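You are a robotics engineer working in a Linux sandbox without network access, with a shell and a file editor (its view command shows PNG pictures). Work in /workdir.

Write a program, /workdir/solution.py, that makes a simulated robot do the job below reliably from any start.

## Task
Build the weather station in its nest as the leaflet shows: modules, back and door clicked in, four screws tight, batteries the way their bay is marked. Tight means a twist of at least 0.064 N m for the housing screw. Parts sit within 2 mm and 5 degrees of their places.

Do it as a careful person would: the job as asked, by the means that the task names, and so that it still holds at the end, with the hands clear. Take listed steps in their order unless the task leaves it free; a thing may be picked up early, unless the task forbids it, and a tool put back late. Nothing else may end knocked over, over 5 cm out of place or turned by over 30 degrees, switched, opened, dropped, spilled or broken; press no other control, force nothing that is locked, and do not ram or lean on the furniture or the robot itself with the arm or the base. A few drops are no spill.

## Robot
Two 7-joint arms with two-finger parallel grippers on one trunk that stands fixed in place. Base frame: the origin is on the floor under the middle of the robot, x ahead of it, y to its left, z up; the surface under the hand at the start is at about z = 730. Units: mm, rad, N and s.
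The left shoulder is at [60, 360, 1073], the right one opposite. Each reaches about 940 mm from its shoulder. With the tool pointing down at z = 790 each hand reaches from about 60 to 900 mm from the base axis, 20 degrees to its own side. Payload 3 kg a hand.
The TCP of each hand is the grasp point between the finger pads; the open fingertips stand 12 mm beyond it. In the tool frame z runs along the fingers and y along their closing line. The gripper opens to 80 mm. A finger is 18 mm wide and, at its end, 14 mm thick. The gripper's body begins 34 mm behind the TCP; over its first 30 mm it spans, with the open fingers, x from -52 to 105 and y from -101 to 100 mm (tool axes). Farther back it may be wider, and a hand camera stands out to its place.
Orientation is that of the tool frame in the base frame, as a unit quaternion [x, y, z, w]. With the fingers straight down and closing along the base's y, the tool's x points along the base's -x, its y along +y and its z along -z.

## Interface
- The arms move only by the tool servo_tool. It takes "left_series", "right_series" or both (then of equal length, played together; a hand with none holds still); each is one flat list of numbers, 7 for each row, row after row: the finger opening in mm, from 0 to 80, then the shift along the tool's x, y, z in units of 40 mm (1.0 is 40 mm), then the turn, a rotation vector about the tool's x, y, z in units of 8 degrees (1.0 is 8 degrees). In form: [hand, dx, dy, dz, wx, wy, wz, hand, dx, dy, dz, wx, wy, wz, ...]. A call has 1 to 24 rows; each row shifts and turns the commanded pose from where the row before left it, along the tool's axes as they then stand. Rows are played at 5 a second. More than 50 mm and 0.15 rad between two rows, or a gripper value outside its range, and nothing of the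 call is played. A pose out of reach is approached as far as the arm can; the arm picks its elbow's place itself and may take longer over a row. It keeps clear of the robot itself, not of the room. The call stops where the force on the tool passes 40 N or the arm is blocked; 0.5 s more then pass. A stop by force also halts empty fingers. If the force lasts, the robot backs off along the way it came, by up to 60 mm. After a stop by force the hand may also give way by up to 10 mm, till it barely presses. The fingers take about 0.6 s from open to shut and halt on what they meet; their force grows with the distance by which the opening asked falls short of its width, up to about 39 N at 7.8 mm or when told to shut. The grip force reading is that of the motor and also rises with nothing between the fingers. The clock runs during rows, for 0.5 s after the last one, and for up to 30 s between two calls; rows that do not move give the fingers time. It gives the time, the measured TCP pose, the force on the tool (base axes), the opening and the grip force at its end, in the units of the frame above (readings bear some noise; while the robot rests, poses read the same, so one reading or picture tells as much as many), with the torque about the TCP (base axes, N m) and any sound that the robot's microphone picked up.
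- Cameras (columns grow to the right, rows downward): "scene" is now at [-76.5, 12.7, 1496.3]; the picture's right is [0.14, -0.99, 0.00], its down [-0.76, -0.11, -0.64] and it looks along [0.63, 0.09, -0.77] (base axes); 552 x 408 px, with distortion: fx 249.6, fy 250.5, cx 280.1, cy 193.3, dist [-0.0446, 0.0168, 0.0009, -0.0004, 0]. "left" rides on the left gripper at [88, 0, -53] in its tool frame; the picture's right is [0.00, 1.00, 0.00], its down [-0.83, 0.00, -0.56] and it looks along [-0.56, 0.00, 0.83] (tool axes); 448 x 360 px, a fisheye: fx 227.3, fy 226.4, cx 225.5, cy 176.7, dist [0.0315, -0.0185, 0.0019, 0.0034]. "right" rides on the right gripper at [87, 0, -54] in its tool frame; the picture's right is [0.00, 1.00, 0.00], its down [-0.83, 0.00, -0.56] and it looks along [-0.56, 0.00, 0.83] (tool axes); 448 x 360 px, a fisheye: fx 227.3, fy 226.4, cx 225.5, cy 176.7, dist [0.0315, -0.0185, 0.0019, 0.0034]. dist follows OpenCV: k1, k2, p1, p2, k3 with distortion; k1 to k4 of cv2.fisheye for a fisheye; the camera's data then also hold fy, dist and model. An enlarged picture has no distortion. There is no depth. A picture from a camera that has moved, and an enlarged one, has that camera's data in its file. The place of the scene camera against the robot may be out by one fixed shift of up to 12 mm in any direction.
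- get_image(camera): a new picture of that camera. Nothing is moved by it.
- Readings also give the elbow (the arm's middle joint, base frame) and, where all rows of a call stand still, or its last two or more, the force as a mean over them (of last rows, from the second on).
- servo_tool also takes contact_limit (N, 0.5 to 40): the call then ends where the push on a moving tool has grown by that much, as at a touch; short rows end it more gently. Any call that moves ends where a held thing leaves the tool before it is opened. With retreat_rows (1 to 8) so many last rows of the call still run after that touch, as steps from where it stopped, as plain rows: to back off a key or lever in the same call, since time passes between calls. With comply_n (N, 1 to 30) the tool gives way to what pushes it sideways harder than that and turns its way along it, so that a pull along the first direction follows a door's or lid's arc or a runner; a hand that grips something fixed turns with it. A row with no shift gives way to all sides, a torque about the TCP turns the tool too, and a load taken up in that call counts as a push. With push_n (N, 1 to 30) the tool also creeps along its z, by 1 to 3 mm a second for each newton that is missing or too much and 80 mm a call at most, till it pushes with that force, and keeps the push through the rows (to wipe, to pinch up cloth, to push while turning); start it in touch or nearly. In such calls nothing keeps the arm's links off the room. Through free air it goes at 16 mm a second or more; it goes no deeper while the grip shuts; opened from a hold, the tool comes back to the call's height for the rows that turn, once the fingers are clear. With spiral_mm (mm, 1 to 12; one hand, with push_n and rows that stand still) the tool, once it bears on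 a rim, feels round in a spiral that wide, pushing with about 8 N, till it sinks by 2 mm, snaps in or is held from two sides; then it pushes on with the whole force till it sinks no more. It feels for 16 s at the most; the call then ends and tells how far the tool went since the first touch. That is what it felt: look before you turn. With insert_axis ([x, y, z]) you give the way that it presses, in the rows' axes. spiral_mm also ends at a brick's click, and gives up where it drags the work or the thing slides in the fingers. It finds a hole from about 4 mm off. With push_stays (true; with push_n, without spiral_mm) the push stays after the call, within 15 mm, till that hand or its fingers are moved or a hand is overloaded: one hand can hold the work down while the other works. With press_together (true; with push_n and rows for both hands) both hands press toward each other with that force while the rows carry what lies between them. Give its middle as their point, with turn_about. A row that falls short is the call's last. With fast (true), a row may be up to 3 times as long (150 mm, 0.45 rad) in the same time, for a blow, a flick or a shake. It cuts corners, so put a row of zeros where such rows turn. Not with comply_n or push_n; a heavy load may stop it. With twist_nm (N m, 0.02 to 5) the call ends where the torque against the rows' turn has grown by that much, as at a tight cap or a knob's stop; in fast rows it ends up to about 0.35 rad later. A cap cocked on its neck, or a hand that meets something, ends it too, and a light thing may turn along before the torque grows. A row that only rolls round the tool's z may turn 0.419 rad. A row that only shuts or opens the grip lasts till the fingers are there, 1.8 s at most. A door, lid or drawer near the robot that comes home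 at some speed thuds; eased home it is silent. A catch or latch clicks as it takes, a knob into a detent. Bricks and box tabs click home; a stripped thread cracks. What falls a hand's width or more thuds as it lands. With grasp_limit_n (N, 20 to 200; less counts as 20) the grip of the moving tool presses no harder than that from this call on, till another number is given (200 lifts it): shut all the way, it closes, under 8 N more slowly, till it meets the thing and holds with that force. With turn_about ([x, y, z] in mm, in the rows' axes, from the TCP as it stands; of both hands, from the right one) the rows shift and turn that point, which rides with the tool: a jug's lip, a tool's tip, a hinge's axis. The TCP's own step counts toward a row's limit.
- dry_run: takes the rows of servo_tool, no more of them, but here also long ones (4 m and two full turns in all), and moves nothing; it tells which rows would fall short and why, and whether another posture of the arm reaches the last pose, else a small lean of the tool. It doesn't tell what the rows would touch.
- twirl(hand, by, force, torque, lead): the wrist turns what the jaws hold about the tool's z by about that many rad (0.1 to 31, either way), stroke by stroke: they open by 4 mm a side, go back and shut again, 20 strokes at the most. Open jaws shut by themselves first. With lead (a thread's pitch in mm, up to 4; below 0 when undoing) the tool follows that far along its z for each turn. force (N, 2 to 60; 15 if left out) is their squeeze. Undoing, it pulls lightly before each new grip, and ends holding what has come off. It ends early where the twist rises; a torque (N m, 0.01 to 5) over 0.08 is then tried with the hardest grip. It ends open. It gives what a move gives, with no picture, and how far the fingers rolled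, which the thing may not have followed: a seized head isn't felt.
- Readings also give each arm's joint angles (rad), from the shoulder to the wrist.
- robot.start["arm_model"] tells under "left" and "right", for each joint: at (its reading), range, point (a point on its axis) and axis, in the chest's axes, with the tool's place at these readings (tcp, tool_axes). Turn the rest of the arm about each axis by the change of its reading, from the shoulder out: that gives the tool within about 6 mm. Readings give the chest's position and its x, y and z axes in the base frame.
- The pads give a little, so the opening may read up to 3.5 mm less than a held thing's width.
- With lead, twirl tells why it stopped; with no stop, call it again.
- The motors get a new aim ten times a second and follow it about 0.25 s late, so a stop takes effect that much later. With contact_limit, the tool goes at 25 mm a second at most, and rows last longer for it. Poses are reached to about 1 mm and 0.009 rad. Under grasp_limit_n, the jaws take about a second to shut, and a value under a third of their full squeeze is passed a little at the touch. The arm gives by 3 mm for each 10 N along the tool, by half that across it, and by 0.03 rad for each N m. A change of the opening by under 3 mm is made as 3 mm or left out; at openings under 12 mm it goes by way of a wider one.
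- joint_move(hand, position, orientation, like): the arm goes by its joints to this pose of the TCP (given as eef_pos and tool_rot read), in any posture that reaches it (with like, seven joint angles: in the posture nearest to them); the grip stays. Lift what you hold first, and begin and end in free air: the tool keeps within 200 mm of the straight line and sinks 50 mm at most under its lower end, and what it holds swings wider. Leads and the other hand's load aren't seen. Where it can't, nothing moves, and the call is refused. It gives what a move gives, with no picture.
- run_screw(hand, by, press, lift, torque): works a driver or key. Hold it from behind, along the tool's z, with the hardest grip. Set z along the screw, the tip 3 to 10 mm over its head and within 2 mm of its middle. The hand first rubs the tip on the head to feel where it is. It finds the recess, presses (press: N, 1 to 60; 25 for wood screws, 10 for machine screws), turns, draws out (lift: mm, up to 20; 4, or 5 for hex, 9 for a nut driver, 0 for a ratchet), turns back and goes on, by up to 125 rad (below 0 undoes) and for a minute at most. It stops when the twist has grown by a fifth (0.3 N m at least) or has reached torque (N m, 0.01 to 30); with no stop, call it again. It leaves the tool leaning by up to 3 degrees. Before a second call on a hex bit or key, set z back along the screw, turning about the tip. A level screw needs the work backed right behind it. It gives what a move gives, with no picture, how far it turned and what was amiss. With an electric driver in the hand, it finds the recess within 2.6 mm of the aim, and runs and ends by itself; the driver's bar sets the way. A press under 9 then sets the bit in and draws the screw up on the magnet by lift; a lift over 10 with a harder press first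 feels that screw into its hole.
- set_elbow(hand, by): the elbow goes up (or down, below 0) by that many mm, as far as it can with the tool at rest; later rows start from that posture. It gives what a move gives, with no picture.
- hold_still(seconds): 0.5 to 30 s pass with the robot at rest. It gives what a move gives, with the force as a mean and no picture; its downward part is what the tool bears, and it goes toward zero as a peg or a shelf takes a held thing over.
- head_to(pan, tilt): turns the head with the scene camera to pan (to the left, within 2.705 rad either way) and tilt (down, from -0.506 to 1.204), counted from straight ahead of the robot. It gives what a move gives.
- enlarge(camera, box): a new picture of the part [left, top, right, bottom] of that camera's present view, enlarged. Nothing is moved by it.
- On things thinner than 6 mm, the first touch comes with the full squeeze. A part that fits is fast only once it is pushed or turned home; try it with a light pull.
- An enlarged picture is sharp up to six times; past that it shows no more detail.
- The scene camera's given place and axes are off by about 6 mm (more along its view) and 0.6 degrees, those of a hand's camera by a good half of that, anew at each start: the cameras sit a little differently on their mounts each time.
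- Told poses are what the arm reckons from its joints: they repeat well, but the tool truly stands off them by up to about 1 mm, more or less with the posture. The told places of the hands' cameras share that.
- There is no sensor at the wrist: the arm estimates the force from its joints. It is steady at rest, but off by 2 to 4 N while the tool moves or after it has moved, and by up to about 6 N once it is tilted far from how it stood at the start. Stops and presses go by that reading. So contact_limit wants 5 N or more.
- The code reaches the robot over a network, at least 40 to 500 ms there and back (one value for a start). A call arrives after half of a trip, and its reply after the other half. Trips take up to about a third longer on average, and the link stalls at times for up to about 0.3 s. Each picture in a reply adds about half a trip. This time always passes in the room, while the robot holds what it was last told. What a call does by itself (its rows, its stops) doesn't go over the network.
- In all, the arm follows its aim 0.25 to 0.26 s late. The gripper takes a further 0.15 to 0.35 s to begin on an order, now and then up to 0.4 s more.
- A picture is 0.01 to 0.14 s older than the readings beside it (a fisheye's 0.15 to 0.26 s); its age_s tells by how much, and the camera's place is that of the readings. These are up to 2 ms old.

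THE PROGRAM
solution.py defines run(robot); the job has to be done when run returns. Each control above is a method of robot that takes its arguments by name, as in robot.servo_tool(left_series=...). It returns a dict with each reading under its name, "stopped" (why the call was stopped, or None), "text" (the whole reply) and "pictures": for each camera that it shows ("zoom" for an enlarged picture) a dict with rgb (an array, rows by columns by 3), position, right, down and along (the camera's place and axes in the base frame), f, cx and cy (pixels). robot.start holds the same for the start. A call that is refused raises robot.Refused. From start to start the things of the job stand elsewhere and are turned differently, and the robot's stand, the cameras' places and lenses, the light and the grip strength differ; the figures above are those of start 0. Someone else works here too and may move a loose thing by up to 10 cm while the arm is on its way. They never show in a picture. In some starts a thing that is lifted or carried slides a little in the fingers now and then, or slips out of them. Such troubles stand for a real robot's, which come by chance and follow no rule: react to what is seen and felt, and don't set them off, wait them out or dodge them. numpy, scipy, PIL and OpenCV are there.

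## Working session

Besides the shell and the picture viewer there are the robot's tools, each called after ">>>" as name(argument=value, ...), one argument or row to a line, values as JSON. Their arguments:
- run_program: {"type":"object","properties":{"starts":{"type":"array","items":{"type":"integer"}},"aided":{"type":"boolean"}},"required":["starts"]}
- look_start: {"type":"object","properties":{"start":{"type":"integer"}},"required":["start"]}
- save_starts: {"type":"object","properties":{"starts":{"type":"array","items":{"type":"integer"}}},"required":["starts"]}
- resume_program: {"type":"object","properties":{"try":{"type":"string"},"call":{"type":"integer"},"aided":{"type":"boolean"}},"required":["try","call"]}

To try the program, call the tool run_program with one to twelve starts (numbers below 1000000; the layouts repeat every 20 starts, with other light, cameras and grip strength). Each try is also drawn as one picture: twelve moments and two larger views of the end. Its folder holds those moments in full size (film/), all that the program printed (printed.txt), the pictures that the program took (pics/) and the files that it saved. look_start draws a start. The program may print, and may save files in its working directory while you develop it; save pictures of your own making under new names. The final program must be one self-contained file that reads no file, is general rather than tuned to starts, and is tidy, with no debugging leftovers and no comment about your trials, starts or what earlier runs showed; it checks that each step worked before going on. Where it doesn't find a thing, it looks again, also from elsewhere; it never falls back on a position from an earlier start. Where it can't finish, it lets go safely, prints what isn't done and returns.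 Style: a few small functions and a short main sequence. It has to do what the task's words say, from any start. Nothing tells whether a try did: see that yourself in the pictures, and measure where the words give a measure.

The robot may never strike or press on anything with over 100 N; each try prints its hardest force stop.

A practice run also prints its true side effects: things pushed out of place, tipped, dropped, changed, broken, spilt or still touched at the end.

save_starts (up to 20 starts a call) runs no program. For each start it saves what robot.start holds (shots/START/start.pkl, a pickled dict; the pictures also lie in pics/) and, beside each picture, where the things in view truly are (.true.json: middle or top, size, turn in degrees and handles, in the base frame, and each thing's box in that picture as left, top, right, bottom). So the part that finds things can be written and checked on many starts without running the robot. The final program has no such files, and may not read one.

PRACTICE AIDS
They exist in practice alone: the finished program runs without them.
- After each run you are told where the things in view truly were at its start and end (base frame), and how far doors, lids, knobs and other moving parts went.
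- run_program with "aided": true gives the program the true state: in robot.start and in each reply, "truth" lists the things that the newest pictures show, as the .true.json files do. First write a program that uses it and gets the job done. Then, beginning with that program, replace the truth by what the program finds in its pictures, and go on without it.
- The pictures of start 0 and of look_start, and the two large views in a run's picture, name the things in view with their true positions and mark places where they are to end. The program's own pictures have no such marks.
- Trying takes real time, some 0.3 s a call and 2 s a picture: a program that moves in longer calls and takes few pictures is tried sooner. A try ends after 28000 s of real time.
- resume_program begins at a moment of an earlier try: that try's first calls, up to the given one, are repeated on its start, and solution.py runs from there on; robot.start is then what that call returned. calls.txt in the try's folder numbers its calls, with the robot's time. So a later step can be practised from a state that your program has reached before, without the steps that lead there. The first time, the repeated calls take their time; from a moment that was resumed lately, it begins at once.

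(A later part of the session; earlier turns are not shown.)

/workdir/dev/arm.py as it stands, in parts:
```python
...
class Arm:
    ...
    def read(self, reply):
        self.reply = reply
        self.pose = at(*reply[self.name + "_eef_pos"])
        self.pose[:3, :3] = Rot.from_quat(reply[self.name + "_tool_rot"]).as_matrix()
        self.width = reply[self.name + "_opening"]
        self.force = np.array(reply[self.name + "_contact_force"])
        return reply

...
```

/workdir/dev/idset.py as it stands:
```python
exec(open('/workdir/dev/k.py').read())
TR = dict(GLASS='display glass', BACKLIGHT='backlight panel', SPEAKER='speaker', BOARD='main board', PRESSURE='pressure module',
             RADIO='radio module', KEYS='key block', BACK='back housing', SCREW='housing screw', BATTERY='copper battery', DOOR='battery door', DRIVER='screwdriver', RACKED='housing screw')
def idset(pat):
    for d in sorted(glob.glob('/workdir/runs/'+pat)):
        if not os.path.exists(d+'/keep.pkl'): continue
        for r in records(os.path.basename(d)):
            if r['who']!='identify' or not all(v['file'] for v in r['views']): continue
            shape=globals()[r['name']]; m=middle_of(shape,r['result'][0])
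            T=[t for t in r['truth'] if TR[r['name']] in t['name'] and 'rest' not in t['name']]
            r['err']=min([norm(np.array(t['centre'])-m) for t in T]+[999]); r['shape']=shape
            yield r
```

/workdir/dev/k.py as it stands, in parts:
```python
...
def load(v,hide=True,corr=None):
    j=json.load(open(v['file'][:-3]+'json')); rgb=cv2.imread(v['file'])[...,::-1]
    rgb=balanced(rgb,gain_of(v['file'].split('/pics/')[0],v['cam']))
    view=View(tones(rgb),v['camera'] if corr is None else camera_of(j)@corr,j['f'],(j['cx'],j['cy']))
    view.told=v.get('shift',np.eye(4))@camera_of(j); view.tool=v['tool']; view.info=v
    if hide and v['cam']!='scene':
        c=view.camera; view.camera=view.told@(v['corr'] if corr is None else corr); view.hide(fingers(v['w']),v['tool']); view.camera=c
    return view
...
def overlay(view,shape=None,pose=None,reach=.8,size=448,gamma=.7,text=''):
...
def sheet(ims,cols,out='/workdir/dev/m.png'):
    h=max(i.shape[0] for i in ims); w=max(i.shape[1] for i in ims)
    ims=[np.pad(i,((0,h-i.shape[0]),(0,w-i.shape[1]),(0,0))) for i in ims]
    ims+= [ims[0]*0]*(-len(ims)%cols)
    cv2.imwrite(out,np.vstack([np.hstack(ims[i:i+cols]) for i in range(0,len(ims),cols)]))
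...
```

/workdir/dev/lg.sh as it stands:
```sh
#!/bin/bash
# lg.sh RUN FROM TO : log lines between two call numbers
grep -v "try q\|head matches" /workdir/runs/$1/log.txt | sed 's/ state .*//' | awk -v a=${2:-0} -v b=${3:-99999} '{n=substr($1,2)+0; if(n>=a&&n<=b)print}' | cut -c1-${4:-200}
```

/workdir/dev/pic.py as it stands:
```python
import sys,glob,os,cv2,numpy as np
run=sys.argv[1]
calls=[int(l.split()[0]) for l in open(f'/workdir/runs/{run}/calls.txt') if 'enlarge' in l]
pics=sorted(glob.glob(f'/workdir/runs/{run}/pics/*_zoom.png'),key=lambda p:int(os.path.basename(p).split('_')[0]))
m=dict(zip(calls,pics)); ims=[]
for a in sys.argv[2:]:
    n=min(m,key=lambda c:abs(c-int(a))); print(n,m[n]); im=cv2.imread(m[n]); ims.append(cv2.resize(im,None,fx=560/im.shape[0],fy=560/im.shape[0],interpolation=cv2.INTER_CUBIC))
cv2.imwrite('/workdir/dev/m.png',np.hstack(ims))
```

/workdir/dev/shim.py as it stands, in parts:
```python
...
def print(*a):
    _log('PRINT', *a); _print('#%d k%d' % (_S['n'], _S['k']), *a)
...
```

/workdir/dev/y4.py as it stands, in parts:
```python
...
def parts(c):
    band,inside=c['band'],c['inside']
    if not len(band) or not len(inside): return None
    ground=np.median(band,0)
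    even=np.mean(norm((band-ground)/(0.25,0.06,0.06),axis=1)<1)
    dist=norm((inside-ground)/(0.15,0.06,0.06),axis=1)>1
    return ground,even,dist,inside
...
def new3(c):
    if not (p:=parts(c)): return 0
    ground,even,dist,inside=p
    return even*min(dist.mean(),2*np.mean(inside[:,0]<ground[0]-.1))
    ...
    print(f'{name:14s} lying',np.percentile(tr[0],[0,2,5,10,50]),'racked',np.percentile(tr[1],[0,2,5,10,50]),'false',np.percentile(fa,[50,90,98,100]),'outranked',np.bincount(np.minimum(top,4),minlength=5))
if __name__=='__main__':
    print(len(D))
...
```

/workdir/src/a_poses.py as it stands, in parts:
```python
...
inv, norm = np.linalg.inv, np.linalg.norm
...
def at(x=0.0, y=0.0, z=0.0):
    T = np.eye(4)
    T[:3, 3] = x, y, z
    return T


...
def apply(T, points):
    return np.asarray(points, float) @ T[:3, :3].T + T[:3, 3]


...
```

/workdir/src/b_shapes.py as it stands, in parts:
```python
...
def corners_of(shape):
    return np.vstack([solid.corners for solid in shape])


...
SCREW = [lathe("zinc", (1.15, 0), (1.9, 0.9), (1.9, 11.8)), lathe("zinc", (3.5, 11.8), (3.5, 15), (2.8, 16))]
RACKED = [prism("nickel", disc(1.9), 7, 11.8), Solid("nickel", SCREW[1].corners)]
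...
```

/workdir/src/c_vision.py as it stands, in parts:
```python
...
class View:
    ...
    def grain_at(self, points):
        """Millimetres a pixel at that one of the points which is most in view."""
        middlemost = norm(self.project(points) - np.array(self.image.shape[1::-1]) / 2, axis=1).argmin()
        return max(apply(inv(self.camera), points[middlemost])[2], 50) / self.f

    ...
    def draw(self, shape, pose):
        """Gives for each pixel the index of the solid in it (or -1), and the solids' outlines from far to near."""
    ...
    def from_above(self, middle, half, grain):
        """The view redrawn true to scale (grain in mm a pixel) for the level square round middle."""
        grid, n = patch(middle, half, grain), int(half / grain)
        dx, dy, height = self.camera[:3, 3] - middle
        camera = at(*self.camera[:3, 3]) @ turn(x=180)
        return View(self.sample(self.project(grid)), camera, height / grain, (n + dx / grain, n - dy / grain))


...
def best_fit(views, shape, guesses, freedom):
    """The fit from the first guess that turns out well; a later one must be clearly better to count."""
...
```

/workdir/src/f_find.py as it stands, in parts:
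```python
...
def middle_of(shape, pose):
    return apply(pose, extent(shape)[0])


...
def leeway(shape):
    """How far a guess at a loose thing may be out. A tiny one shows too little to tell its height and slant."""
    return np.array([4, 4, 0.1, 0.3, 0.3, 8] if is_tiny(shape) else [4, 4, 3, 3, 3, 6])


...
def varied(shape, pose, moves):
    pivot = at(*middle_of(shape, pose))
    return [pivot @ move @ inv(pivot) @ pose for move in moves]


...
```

```bash
cd /workdir && cat > dev/y5.py <<'E'
exec(open('/workdir/dev/y4.py').read().replace("__name__=='__main__'","0"))
f=lambda c:c['score']*new3(c)*np.sqrt(c['q'])
L=[]
for d in D:
    for k in d['inview']:
        m=[c for c in d['C'] if c['true']==k]; c=max(m,key=f) if m else None
        L.append((f(c) if c else 0,d,k,c))
L.sort(key=lambda x:x[0]); ims=[]
for s,d,k,c in L[:21]:
    v=load(d['view']); t=d['T'][k]
    p=parts(c) if c else None
    txt=f"{d['run'][9:]}#{d['n']} {s:.2f}"+(f" r{c['score']:.2f} e{p[1]:.1f} d{p[2].mean():.1f} q{c['q']:.1f}" if c else '')
    w=v.from_above(np.array(t['centre'],float),22,.17)
    ims.append(overlay(w,(RACKED if c['racked'] else SCREW) if c else None,c['pose'] if c else None,0,size=256,gamma=1,text=txt))
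F=[]
for d in D:
    m=[c for c in d['C'] if c['dany']>12]
    if m: c=max(m,key=f); F.append((f(c),d,c))
F.sort(key=lambda x:-x[0])
for s,d,c in F[:42:3]:
    v=load(d['view']); p=parts(c)
    ims.append(overlay(v.from_above(c['mid'],22,.17),RACKED if c['racked'] else SCREW,c['pose'],0,size=256,gamma=1,text=f"F {s:.2f} r{c['score']:.2f} e{p[1]:.1f} d{p[2].mean():.1f} q{c['q']:.1f}"))
sheet(ims,7)
E
python3 dev/y5.py
```

```text
(no output)
```

View /workdir/dev/m.png

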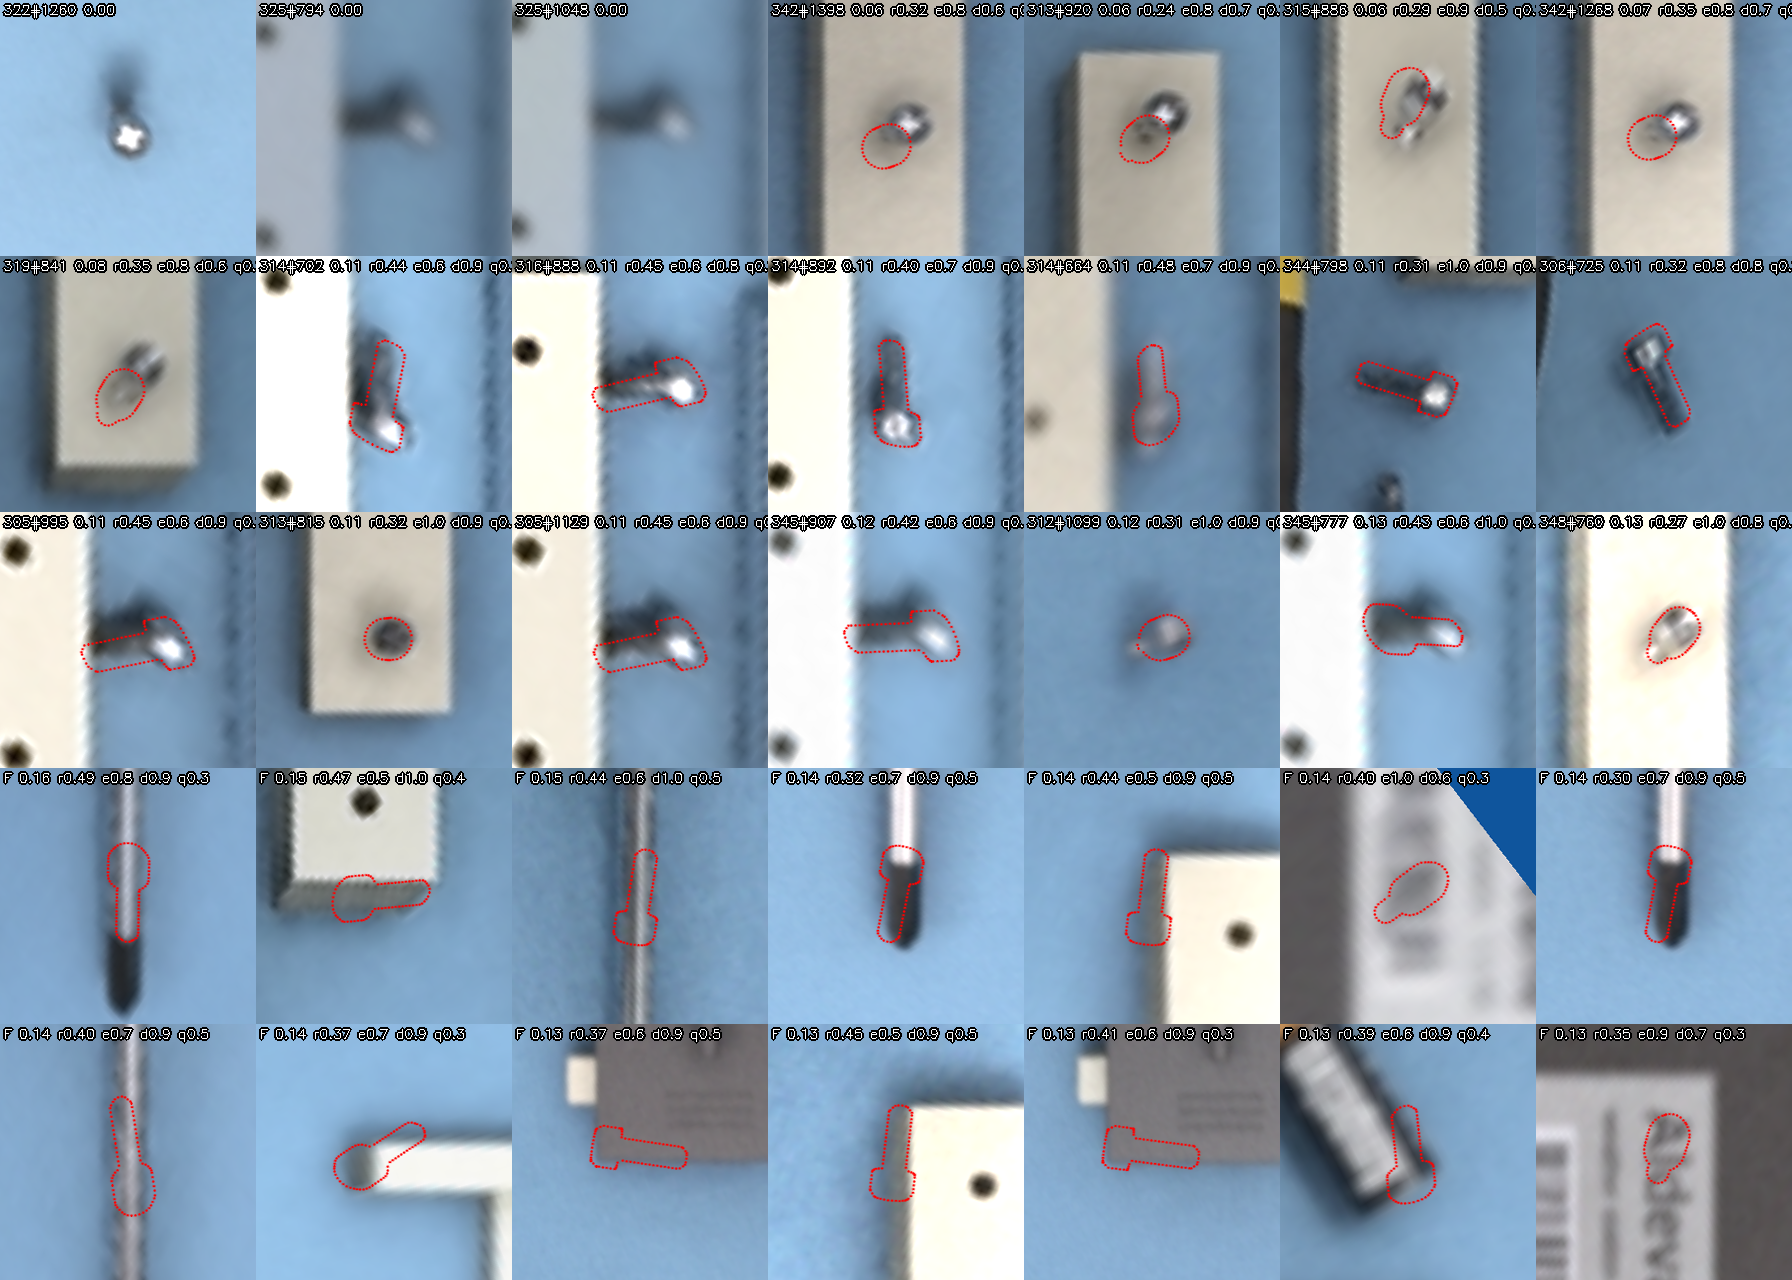

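```bash
cd /workdir && cat > dev/y6.py <<'E'
exec(open('/workdir/dev/idset.py').read())
def feats(view,shape,pose):
    outside = view.draw(shape, pose)[0] < 0
    gap = cv2.distanceTransform(np.uint8(outside), cv2.DIST_L2, 3) * view.grain_at(apply(pose, corners_of(shape)))
    band = view.image[(abs(gap - 2.5) < 1) & np.isfinite(view.image[..., 0])]
    return dict(band=band,inside=view.image[~outside])
out=[]
for pat in sys.argv[2:]:
  for r in idset(pat):
    if r['name'] not in('SCREW','RACKED'): continue
    V=[load(v) for v in r['views']]; shape=r['shape']; eye=r['more']
    middle=middle_of(shape,r['guess']); sight=(middle-eye)/(middle-eye)[2]
    pose,q=best_fit(V,shape,varied(shape,r['guess'],[at(*dz*sight) for dz in (0,-8,8,4)]),leeway(shape))
    m=middle_of(shape,pose); T=[t for t in r['truth'] if 'housing screw' in t['name']]
    t=min(T,key=lambda t:norm(np.array(t['centre'])-m)) if T else None
    out.append(dict(run=r['run'],n=r['n'],name=r['name'],pose=pose,q=q,t=t,mid=m,F=[feats(v,shape,pose) for v in V],views=r['views'],logged=r['result'][1]))
pickle.dump(out,open(f'/workdir/dev/y6_{sys.argv[1]}.pkl','wb')); print(len(out))
E
(OMP_NUM_THREADS=1 timeout 570 python3 dev/y6.py 0 '057*' '058_start31*' & OMP_NUM_THREADS=1 timeout 570 python3 dev/y6.py 1 '059*' '058_start3[23]*'; wait)
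```

```text
343
346
```

```bash
cd /workdir && cat > dev/y7.py <<'E'
exec(open('/workdir/dev/y4.py').read().replace("__name__=='__main__'","0"))
E=sum([pickle.load(open(f'/workdir/dev/y6_{k}.pkl','rb')) for k in (0,1)],[])
for e in E:
    t=e['t']; e['d']=norm(e['mid']-t['centre']) if t else 99; e['dxy']=norm((e['mid']-t['centre'])[:2]) if t else 99
    up=e['pose'][2,2]>.9
    e['good']=bool(t) and e['dxy']<3 and (t['tilt']<30)==up and abs(e['mid'][2]-t['centre'][2])<(2.5 if e['name']=='SCREW' else 99) and (e['name']=='SCREW' or abs(e['pose'][2,3]+8-t['centre'][2])<2.5)
def ev2(name,f):
    G={}
    for e in E: G.setdefault((e['run'],e['n']),[]).append(e)
    tr={0:[],1:[]}; fa=[]; wrong=[]
    for g in G.values():
        best=max(g,key=f)
        good=[f(e) for e in g if e['good']]
        if good:
            tr[int(max((e for e in g if e['good']),key=f)['name']=='RACKED')].append(max(good))
            if not best['good']: wrong.append((best['run'][9:],best['n']))
        elif best['dxy']>10: fa.append(f(best))
    print(f'{name:8s} lying',len(tr[0]),np.percentile(tr[0],[0,2,5,10,50]),'racked',len(tr[1]),np.percentile(tr[1],[0,2,5,10,50]),'false',len(fa),np.percentile(fa,[50,90,98,100]),'wrong',wrong)
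if __name__=='__main__':
    for n,a in dict(cur=cur,old=old,new=new,new2=new2,new3=new3).items():
        ev2(n,lambda e:1.5*e['q']*np.mean([a(c) for c in e['F']]))
    f=lambda e:1.5*e['q']*np.mean([new3(c) for c in e['F']])
    G={}
    for e in E: G.setdefault((e['run'],e['n']),[]).append(e)
    lo=sorted([max((e for e in g if e['good']),key=f) for g in G.values() if any(e['good'] for e in g)],key=f)[:7]
    B=[max(g,key=f) for g in G.values()]
    hi=sorted([e for e in B if e['dxy']>10],key=lambda e:-f(e))[:7]
    mis=sorted([e for e in B if e['dxy']<=10 and not e['good']],key=lambda e:-f(e))[:7]
    ims=[]
    for grp in (lo,hi,mis):
      for k in (0,1):
        for e in grp:
            v=load(e['views'][k]); c=e['F'][k]; p=parts(c)
            ims.append(overlay(v.from_above(e['mid'],16,.125),globals()[e['name']],e['pose'],0,size=256,gamma=1,text=f"{e['run'][9:]}#{e['n']} {f(e):.2f} q{e['q']:.2f} a{new3(c):.2f}" if k==0 else f"{e['name']} a{new3(c):.2f} {(e['mid']-e['t']['centre']).round() if e['t'] else ''}"))
        ims+=[ims[0]*0]*(7-len(grp))
    sheet(ims,7)
E
python3 dev/y7.py
```

```text
cur      lying 171 [0.43 0.52 0.6  0.63 0.9 ] racked 40 [0.45 0.54 0.6  0.66 0.85] false 75 [0.14 0.24 0.27 0.28] wrong []
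old      lying 171 [0.43 0.52 0.6  0.63 0.9 ] racked 40 [0.57 0.61 0.63 0.74 0.86] false 75 [0.2  0.28 0.62 0.68] wrong []
new      lying 171 [0.36 0.44 0.49 0.53 0.75] racked 40 [0.52 0.56 0.58 0.71 0.85] false 75 [0.11 0.21 0.26 0.28] wrong []
new2     lying 171 [0.43 0.52 0.6  0.63 0.89] racked 40 [0.57 0.61 0.63 0.74 0.86] false 75 [0.12 0.24 0.27 0.28] wrong []
new3     lying 171 [0.43 0.52 0.6  0.63 0.88] racked 40 [0.57 0.61 0.63 0.74 0.86] false 75 [0.11 0.24 0.28 0.29] wrong []
```

View /workdir/dev/m.png

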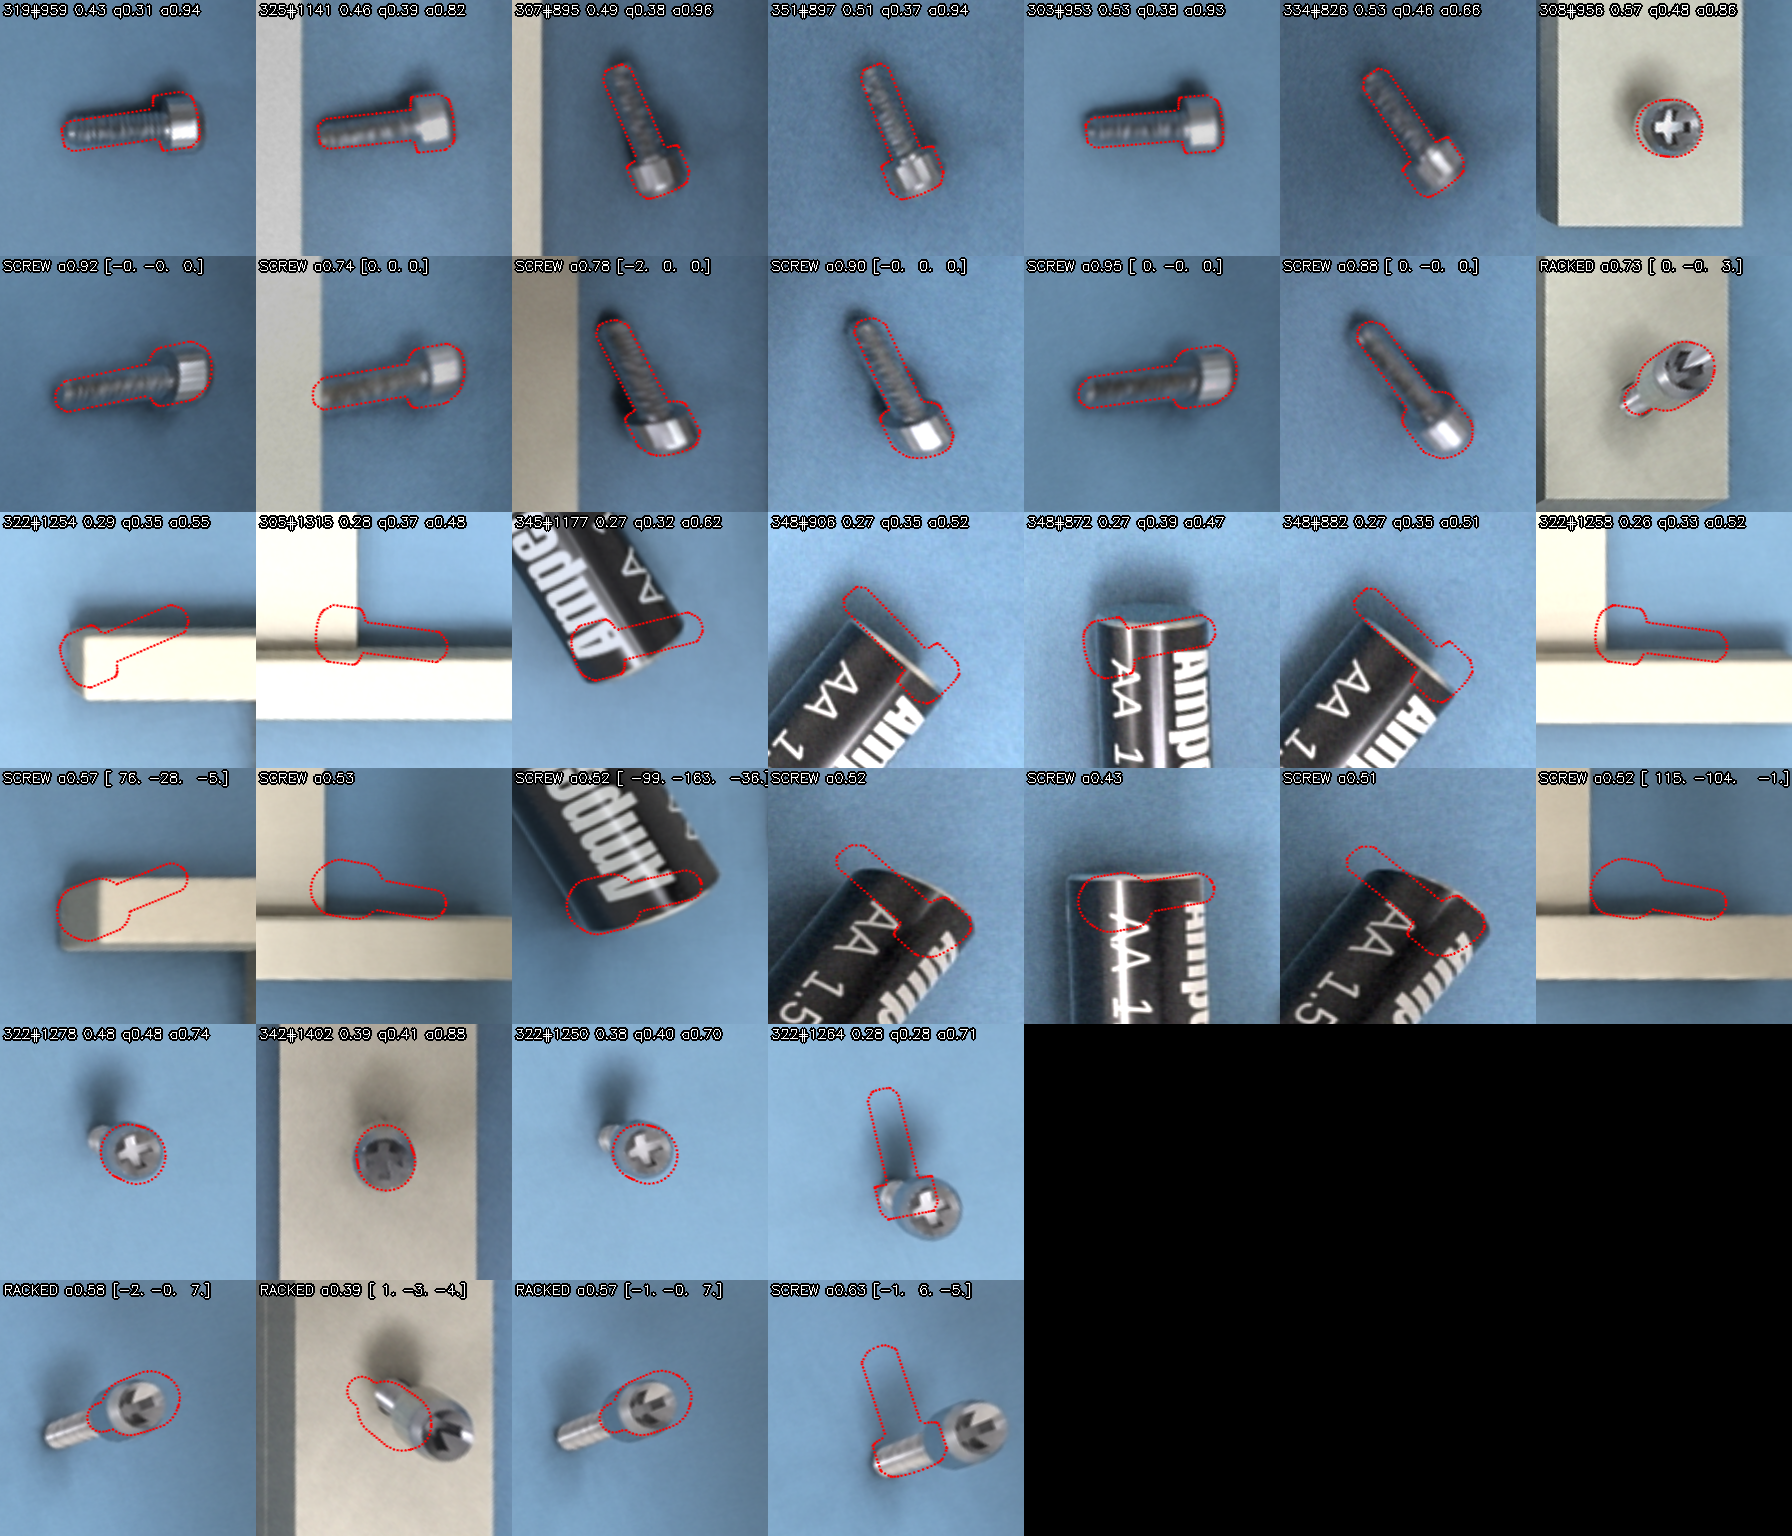

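```bash
cd /workdir && sed -n 1424,1431p runs/059_start349/calls.txt | cut -c1-200; grep -n "POSTURE" runs/059_start349/log.txt | tail -5 | cut -c1-220; dev/lg.sh 059_start349 1340 1386 200; tail -4 runs/059_start349/log.txt | cut -c1-300; grep -l "TAKE speaker pass" runs/*/log.txt
```

```text
1424 2402.5 s servo_tool
1425 2450.5 s run_screw
1426 2451.6 s servo_tool
1427 2454.9 s servo_tool
1428 2456.2 s servo_tool
1429 2459.9 s servo_tool
1430 2460.9 s servo_tool
1431 2461.9 s servo_tool
#1347 2148s   fit take DRIVER q0.69 moved [ 0.2 -0.1  0. ] [-0.   0.1 -0.1] [ 417.6 -260.   743.1] lean[-86.5   0.6] yaw-169.4 TRUE d=[ 0.3  1.3 -3.7] yaw-90.0 tilt0
#1362 2167s   lower right left 0.2 err [-0.2  0.2  0.2] [-0.   0.2  0.2] [ 416.  -134.   751.2] lean[-0.   0.2] yaw90 F [-2.0, 1.4, 1.3]
#1363 2168s   gripped right screwdriver pass w 27.6 slip [0.1 0.  0.5] [-0.  -0.1  0. ]
#1365 2170s   fit check_load DRIVER q0.81 moved [-0.2  0.4  0.7] [-0.  -1.4  0.5]
#1365 2170s     slip [-0.3  0.1  0.6] [-0.  -1.5  0.5] w 27.6 TRUE d=[ 1.1  1.  -4.6] yaw-90.0 tilt10
#1376 2191s   lower left left -0.2 err [-0.3 -0.5 -0.3] [-0.  0.  0.] [467.7 -15.6 977.9] lean[3.6 0. ] yaw-90 F [0.3, 0.6, 0.5]
#1377 2193s   gripped left screwdriver fit w 31.6 slip [ 0.6  0.  -0. ] [ 0.  -0.1  0. ]
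#1382 2204s     joint_move right  [382.3, -520.3, 950.1] F [-1.3, 0.6, 1.1] T [0.07, -0.12, -0.06] 
#1385 2206s   fit check_load DRIVER q0.65 moved [-0.4  0.2  0.3] [-0.2 -1.9 -0. ]
#1385 2206s     slip [2.3 0.  0.3] [-0.2 -2.  -0. ] w 31.6 TRUE d=[-0.1  4.7  2.8] yaw-72.0 tilt85
#1483 2514s PRINT Trying again: the left hand fell short of its aim.
#1483 2514s PRINT Stopped, because it went wrong again and again. Not done: the screws; the batteries and the door.
#1485 2521s     joint_move left  [379.7, 520.6, 949.9] F [0.3, 2.0, 0.0] T [-0.28, -0.12, 0.07] 
#1485 2521s PRINT real 2441 s, cpu 126 s, sim 2521 s
runs/059_start346/log.txt
```

View /workdir/runs/059_start349/film.png

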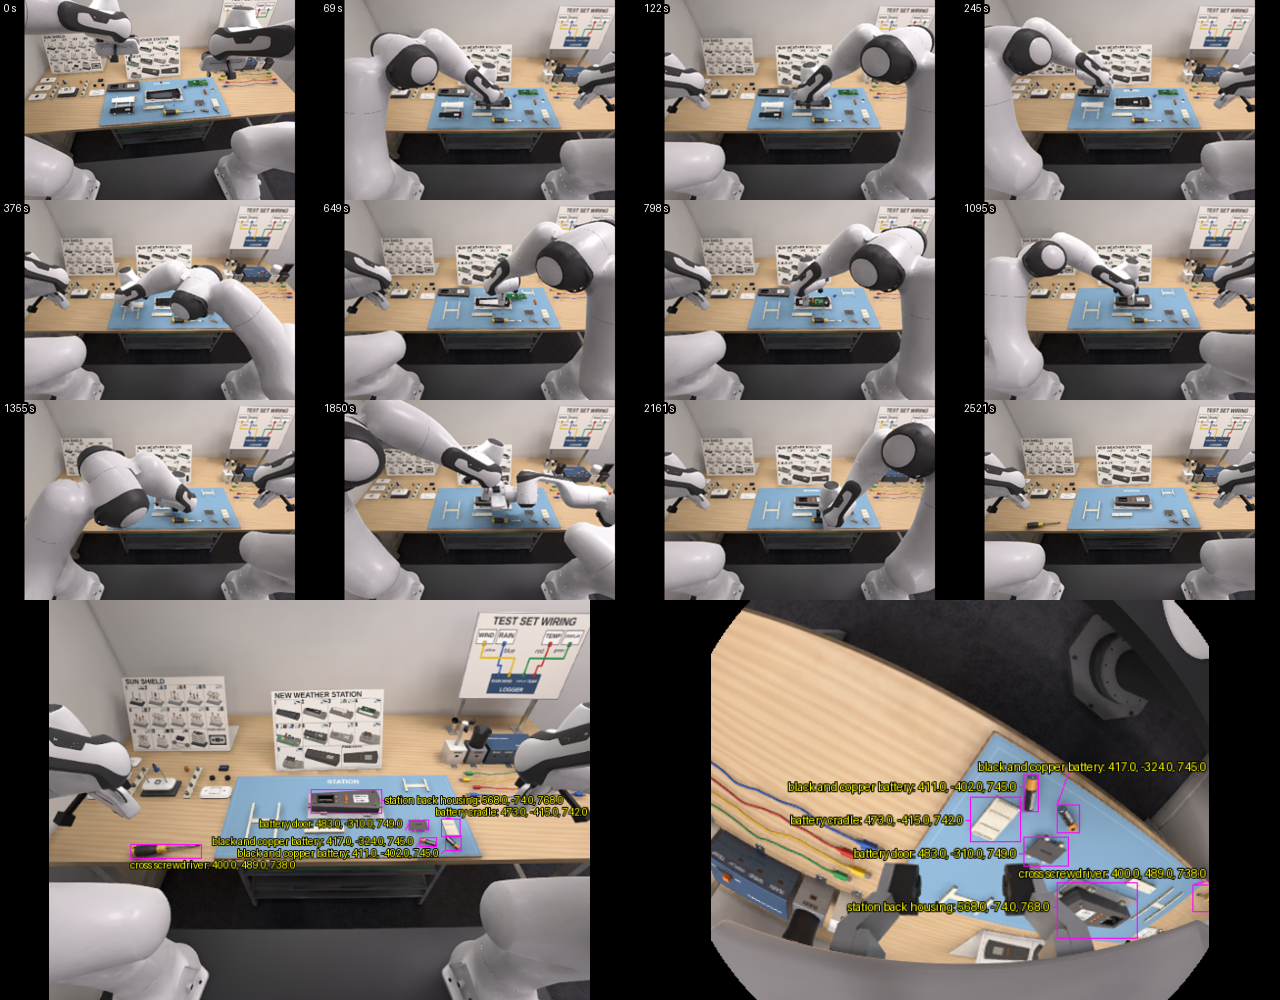

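```bash
cd /workdir && dev/lg.sh 059_start344 880 1110 190 | grep -v "hand matches\|fit locate"
```

```text
#886 1228s MOUNT 10 screw
#893 1240s   identify right SCREW s0.17 q1.30 [553.5 -47.7 739.7] lean[80. -2.] yaw-1.4 TRUE d=[-0.7 -0.6  0.1] yaw147.0 tilt80
#893 1240s   identify right RACKED s0.07 q0.18 [550.  -58.9 742. ] lean[-0. -0.] yaw6.3 TRUE d=[-4.  -3.9 12.5] yaw147.0 tilt80
#893 1240s   identify right SCREW s0.03 q0.20 [556.  -74.1 739.7] lean[-78.1 -17.4] yaw-167.4 TRUE d=[  0.3 -11.4   0.1] yaw147.0 tilt80
#895 1245s  TAKE screw shift right pitch 0 placer None twist 82 stretch 507 open 25
#900 1254s   fit take SCREW q0.46 moved [ 0.7 -0.  -0. ] [-0.  -0.   3.2] [553.7 -47.7 739.7] lean[80.   2.5] yaw1.8 TRUE d=[-0.  -0.6  0.1] yaw147.0 tilt80
#912 1267s   lower right left 6.3 err [-0.   0.1  6.5] [ 0.2 -0.3  0.3] [558.2 -57.3 757.4] lean[ 0.2 -0.3] yaw162 F [1.9, -2.5, 1.6]
#912 1267s PRINT Trying again: the fingers have no room at the screw.
#913 1269s MOUNT 10 screw
#919 1279s   identify right SCREW s0.22 q0.86 [547.5 -30.4 739.7] lean[22.5 76.8] yaw73.7 TRUE d=[-0.9 -0.6  0.1] yaw-138.0 tilt80
#919 1279s   identify right RACKED s0.07 q0.11 [556.2 -37.8 742. ] lean[ 0. -0.] yaw-1.0 TRUE d=[ 0.2 -5.8 12.5] yaw-138.0 tilt80
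#924 1291s  TAKE screw pass right pitch 0 placer left twist 96 stretch 512 open 13
#930 1303s   fit take SCREW q0.45 moved [-0.2  0.4 -0. ] [ 0.   0.  -0.9] [547.3 -29.9 739.7] lean[23.7 76.4] yaw72.8 TRUE d=[-1.2 -0.3  0. ] yaw-138.0 tilt80
#937 1311s   lower right left 21.3 err [ 0.5 -0.4 21.4] [-0.2  0.1 -0.3] [545.9 -29.8 771.5] lean[-0.2  0.1] yaw-17 F [2.4, 0.3, 4.8]
#937 1311s PRINT Trying again: the fingers have no room at the screw.
#938 1312s MOUNT 10 screw
#944 1321s   identify right SCREW s0.00 q0.81 [547.5 -30.3 739.6] lean[22.3 76.8] yaw73.8 TRUE d=[-0.9 -0.5 -0. ] yaw-138.0 tilt80
#944 1321s   identify right SCREW s0.24 q0.91 [547.5 -30.3 739.6] lean[22.5 76.8] yaw73.7 TRUE d=[-1.  -0.5  0. ] yaw-138.0 tilt80
#944 1321s   identify right RACKED s0.07 q0.11 [556.1 -36.4 742. ] lean[-0. -0.] yaw1.6 TRUE d=[ 0.1 -4.4 12.5] yaw-138.0 tilt80
#946 1326s  TAKE screw shift right pitch 0 placer None twist 76 stretch 524 open 17
#951 1335s   fit take SCREW q0.57 moved [ 0.7  0.4 -0. ] [ 0.   0.  -1.3] [548.2 -29.7 739.6] lean[24.2 76.3] yaw72.4 TRUE d=[-0.3 -0.1  0. ] yaw-138.0 tilt80
#962 1348s   lower right left 9.9 err [ 0.   0.4 10.3] [0.4 0.1 0. ] [564.  -35.1 761.2] lean[0.4 0.1] yaw152 F [0.2, -0.4, 2.6]
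#962 1348s PRINT Trying again: the fingers have no room at the screw.
#963 1349s MOUNT 10 screw
#969 1360s   identify right SCREW s0.00 q0.75 [547.5 -30.5 739.6] lean[22.4 76.8] yaw73.7 TRUE d=[-1.  -0.7 -0. ] yaw-138.0 tilt80
#969 1360s   identify right SCREW s0.24 q0.85 [547.4 -30.6 739.7] lean[22.  76.9] yaw74.0 TRUE d=[-1.  -0.7  0.1] yaw-138.0 tilt80
#969 1360s   identify right RACKED s0.08 q0.11 [555.9 -37.8 742. ] lean[0. 0.] yaw-0.2 TRUE d=[-0.1 -5.8 12.5] yaw-138.0 tilt80
#971 1365s  TAKE screw shift right pitch 0 placer None twist 14 stretch 518 open 25
#976 1373s   fit take SCREW q0.58 moved [ 0.2  0.  -0. ] [-0.  -0.  -2.6] [547.8 -30.2 739.7] lean[25.5 75.8] yaw71.4 TRUE d=[-0.8 -0.7  0. ] yaw-138.0 tilt80
#983 1382s   lower right left 21.4 err [ 0.1  1.  21.5] [ 0.1  0.2 -0.1] [555.5 -31.8 772.4] lean[0.1 0.2] yaw61 F [0.7, -1.6, 3.1]
#983 1382s PRINT Trying again: the fingers have no room at the screw.
#984 1383s MOUNT 10 screw
#990 1391s   identify right SCREW s0.00 q0.80 [547.7 -30.4 739.6] lean[22.1 76.9] yaw74.0 TRUE d=[-0.7 -0.6 -0. ] yaw-138.0 tilt80
#990 1391s   identify right SCREW s0.21 q0.86 [547.7 -30.4 739.6] lean[21.8 77. ] yaw74.2 TRUE d=[-0.7 -0.6  0. ] yaw-138.0 tilt80
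#990 1391s   identify right RACKED s0.06 q0.23 [559.1 -34.1 734. ] lean[-0. -0.] yaw3.0 TRUE d=[ 3.1 -2.1  4.5] yaw-138.0 tilt80
#995 1403s  TAKE screw pass right pitch 0 placer left twist 95 stretch 513 open 13
#1001 1415s   fit take SCREW q0.38 moved [-0.2  0.3 -0. ] [ 0.  0. -0.] [547.5 -30.1 739.6] lean[21.9 76.9] yaw74.1 TRUE d=[-0.9 -0.2  0. ] yaw-138.0 tilt80
#1012 1428s   lower right left 10.7 err [-0.1  0.6 10.9] [-0.2 -0.6  0.1] [545.5 -29.  761. ] lean[-0.2 -0.6] yaw-16 F [0.8, -1.7, 3.0]
#1012 1428s PRINT Trying again: the fingers have no room at the screw.
#1013 1429s MOUNT 10 screw
#1019 1438s   identify right SCREW s0.00 q0.75 [547.6 -30.5 739.6] lean[22.4 76.8] yaw73.7 TRUE d=[-0.8 -0.7 -0. ] yaw-138.0 tilt80
#1019 1438s   identify right SCREW s0.18 q0.81 [547.6 -30.5 739.6] lean[22.2 76.8] yaw73.9 TRUE d=[-0.9 -0.7  0. ] yaw-138.0 tilt80
#1019 1438s   identify right RACKED s0.06 q0.10 [556.  -37.9 742. ] lean[-0. -0.] yaw-0.5 TRUE d=[ 0.  -5.9 12.5] yaw-138.0 tilt80
#1021 1443s  TAKE screw shift right pitch 0 placer None twist 76 stretch 524 open 17
#1026 1452s   fit take SCREW q0.56 moved [ 0.5  0.2 -0. ] [ 0.   0.  -1.3] [548.2 -30.1 739.6] lean[23.9 76.4] yaw72.6 TRUE d=[-0.3 -0.5  0. ] yaw-138.0 tilt80
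#1037 1465s   lower right left 10.1 err [ 0.1 -0.2 10.3] [ 0.1  0.2 -0.2] [564.  -36.1 761.2] lean[0.1 0.2] yaw152 F [2.8, -1.4, 4.0]
#1037 1465s PRINT Trying again: the fingers have no room at the screw.
#1038 1466s MOUNT 10 screw
#1044 1476s   identify right SCREW s0.20 q1.13 [553.5 -47.7 739.7] lean[80.  -2.1] yaw-1.5 TRUE d=[-0.7 -0.6  0.1] yaw147.0 tilt80
#1044 1476s   identify right RACKED s0.06 q0.16 [548.7 -61.3 742. ] lean[-0. -0.] yaw0.1 TRUE d=[-5.3 -6.3 12.5] yaw147.0 tilt80
#1046 1484s     joint_move right  [379.5, -519.3, 951.1] F [0.9, -2.5, 1.9] T [0.23, 0.24, 0.1] 
#1047 1484s  TAKE screw shift right pitch 0 placer None twist 68 stretch 509 open 25
#1052 1491s   fit take SCREW q0.74 moved [ 0.1  0.2 -0. ] [ 0.  -0.   0.1] [553.6 -47.5 739.7] lean[80. -2.] yaw-1.4 TRUE d=[-0.6 -0.4  0.1] yaw147.0 tilt80
#1064 1506s   lower right left 6.0 err [0.4 0.4 6.4] [-0.1 -0.1 -0.1] [557.9 -54.5 757.3] lean[-0.1 -0.1] yaw8 F [2.0, -3.6, 3.3]
#1064 1506s PRINT Trying again: the fingers have no room at the screw.
#1065 1507s MOUNT 10 screw
#1071 1515s   identify right SCREW s0.36 q0.82 [547.1 -30.2 739.7] lean[22.6 76.7] yaw73.6 TRUE d=[-1.3 -0.5  0.1] yaw-139.0 tilt80
#1071 1515s   identify right RACKED s0.07 q0.37 [557.4 -33.6 734. ] lean[ 0. -0.] yaw12.3 TRUE d=[ 1.4 -1.6  4.5] yaw-139.0 tilt80
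#1073 1520s  TAKE screw shift right pitch 0 placer None twist 15 stretch 518 open 25
#1078 1528s   fit take SCREW q0.49 moved [ 0.6  0.2 -0. ] [ 0.   0.  -5.1] [547.9 -29.4 739.7] lean[29.3 74.4] yaw68.5 TRUE d=[-0.8 -0.3  0.1] yaw-139.0 tilt80
#1090 1542s   lower right left 0.3 err [-0.   0.5  0.3] [-0.2  0.7  0. ] [555.5 -31.8 751.2] lean[-0.2  0.7] yaw89 F [2.3, -1.0, 2.1]
#1091 1543s   gripped right screw shift w 15.1 slip [ 0.3  0.  -0.5] [ 0.  -0.1  0. ]
#1093 1545s   fit check_load SCREW q0.86 moved [-0.  -0.3 -0.4] [ 0.2  2.8 -0.5]
#1093 1545s     slip [ 0.3 -0.3 -0.9] [ 0.2  2.8 -0.5] w 15.1 TRUE d=[-0.4 -0.7  1.1] yaw-137.0 tilt80
#1101 1555s   lower right left 2.7 err [-0.4 -0.1  3. ] [-0.2 -0.2 -0.1] [542.7 147.8 751. ] lean[ 2.6 -0.1] yaw91 F [0.1, -1.9, 0.8]
#1110 1573s   identify left SCREW s0.00 q0.61 [535.1 150.5 740.6] lean[15.4 78.1] yaw78.8 TRUE d=[-0.1 -0.   1. ] yaw-135.0 tilt80
#1110 1573s   identify left SCREW s0.30 q0.86 [535.5 150.5 739.7] lean[17.4 78.1] yaw77.4 TRUE d=[ 0.2 -0.2  0.1] yaw-135.0 tilt80
#1110 1573s   identify left SCREW s0.20 q0.69 [547.  147.5 730. ] lean[-0.1  0. ] yaw6.2 TRUE d=[ 4.  -1.5 -3. ] yaw-135.0 tilt80
#1110 1573s   identify left SCREW s0.09 q0.34 [548.9 145.8 746. ] lean[170.6  57.2] yaw13.4 TRUE d=[ 5.9 -3.2 -3. ] yaw-135.0 tilt80
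#1110 1573s   identify left RACKED s0.10 q0.24 [544.9 150.7 742. ] lean[-0. -0.] yaw-5.2 TRUE d=[ 1.9  1.7 12.5] yaw-135.0 tilt80
```

```bash
cd /workdir && for r in runs/05[789]*; do echo -n "$(basename $r | cut -c10-): $(grep -c 'PRINT.*\(left the tool\|slipped out\)' $r/log.txt)/$(grep -c 'gripped' $r/log.txt)  "; done; echo; grep -h "PRINT Trying" runs/05[789]*/log.txt | sed 's/.*Trying again: //; s/in row [0-9]*//; s/left hand/hand/g; s/right hand/hand/g' | cut -c1-90 | sort | uniq -c | sort -rn
```

```text
300: 0/23  301: 1/28  302: 0/2  303: 0/25  304: 0/30  305: 0/30  306: 0/25  307: 0/30  308: 0/30  309: 0/25  310: 1/22  311: 0/26  312: 0/25  313: 0/22  314: 0/20  315: 0/22  316: 0/25  317: 0/23  318: 0/21  319: 0/22  322: 1/30  324: 0/28  325: 0/29  331: 2/22  334: 1/26  340: 0/22  341: 0/35  342: 4/35  344: 0/28  345: 0/29  346: 2/23  348: 0/13  349: 3/22  351: 3/28  353: 0/21  355: 0/23  
     23 the hand fell short of its aim.
     20 the fingers have no room at the screw.
     17 the hand was stopped: stopped  (hand): the held thing left the tool; the commanded pose is
     11 the fingers have no room at the backlight.
     10 the speaker was not gripped.
      5 the key block is not in its seat.
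      4 the screw is no longer where it was.
      4 the hand was stopped: stopped  (hand): the force on the tool passed its limit at 40 N (the
      4 the fingers have no room at the pressure module.
      4 the battery was not gripped.
      3 the radio module was not gripped.
      3 the fingers have no room at the key block.
      3 the fingers have no room at the battery.
      2 the screwdriver has slid in the fingers.
      2 the screw has slid in the fingers.
      2 the pressure module was not gripped.
      2 the battery is no longer where it was.
      1 the radio module has slipped out.
      1 the key block is no longer where it was.
      1 the key block can't be brought to lie well.
      1 the hand was stopped: stopped  (hand): the force on the tool passed its limit at 41 N (the
      1 the fingers have no room at the radio module.
      1 the backlight is not in its seat.
```

```bash
cd /workdir && python3 dev/pic.py 059_start344 889 915 1067
```

```text
889 /workdir/runs/059_start344/pics/949_zoom.png
915 /workdir/runs/059_start344/pics/976_zoom.png
1067 /workdir/runs/059_start344/pics/1131_zoom.png
```

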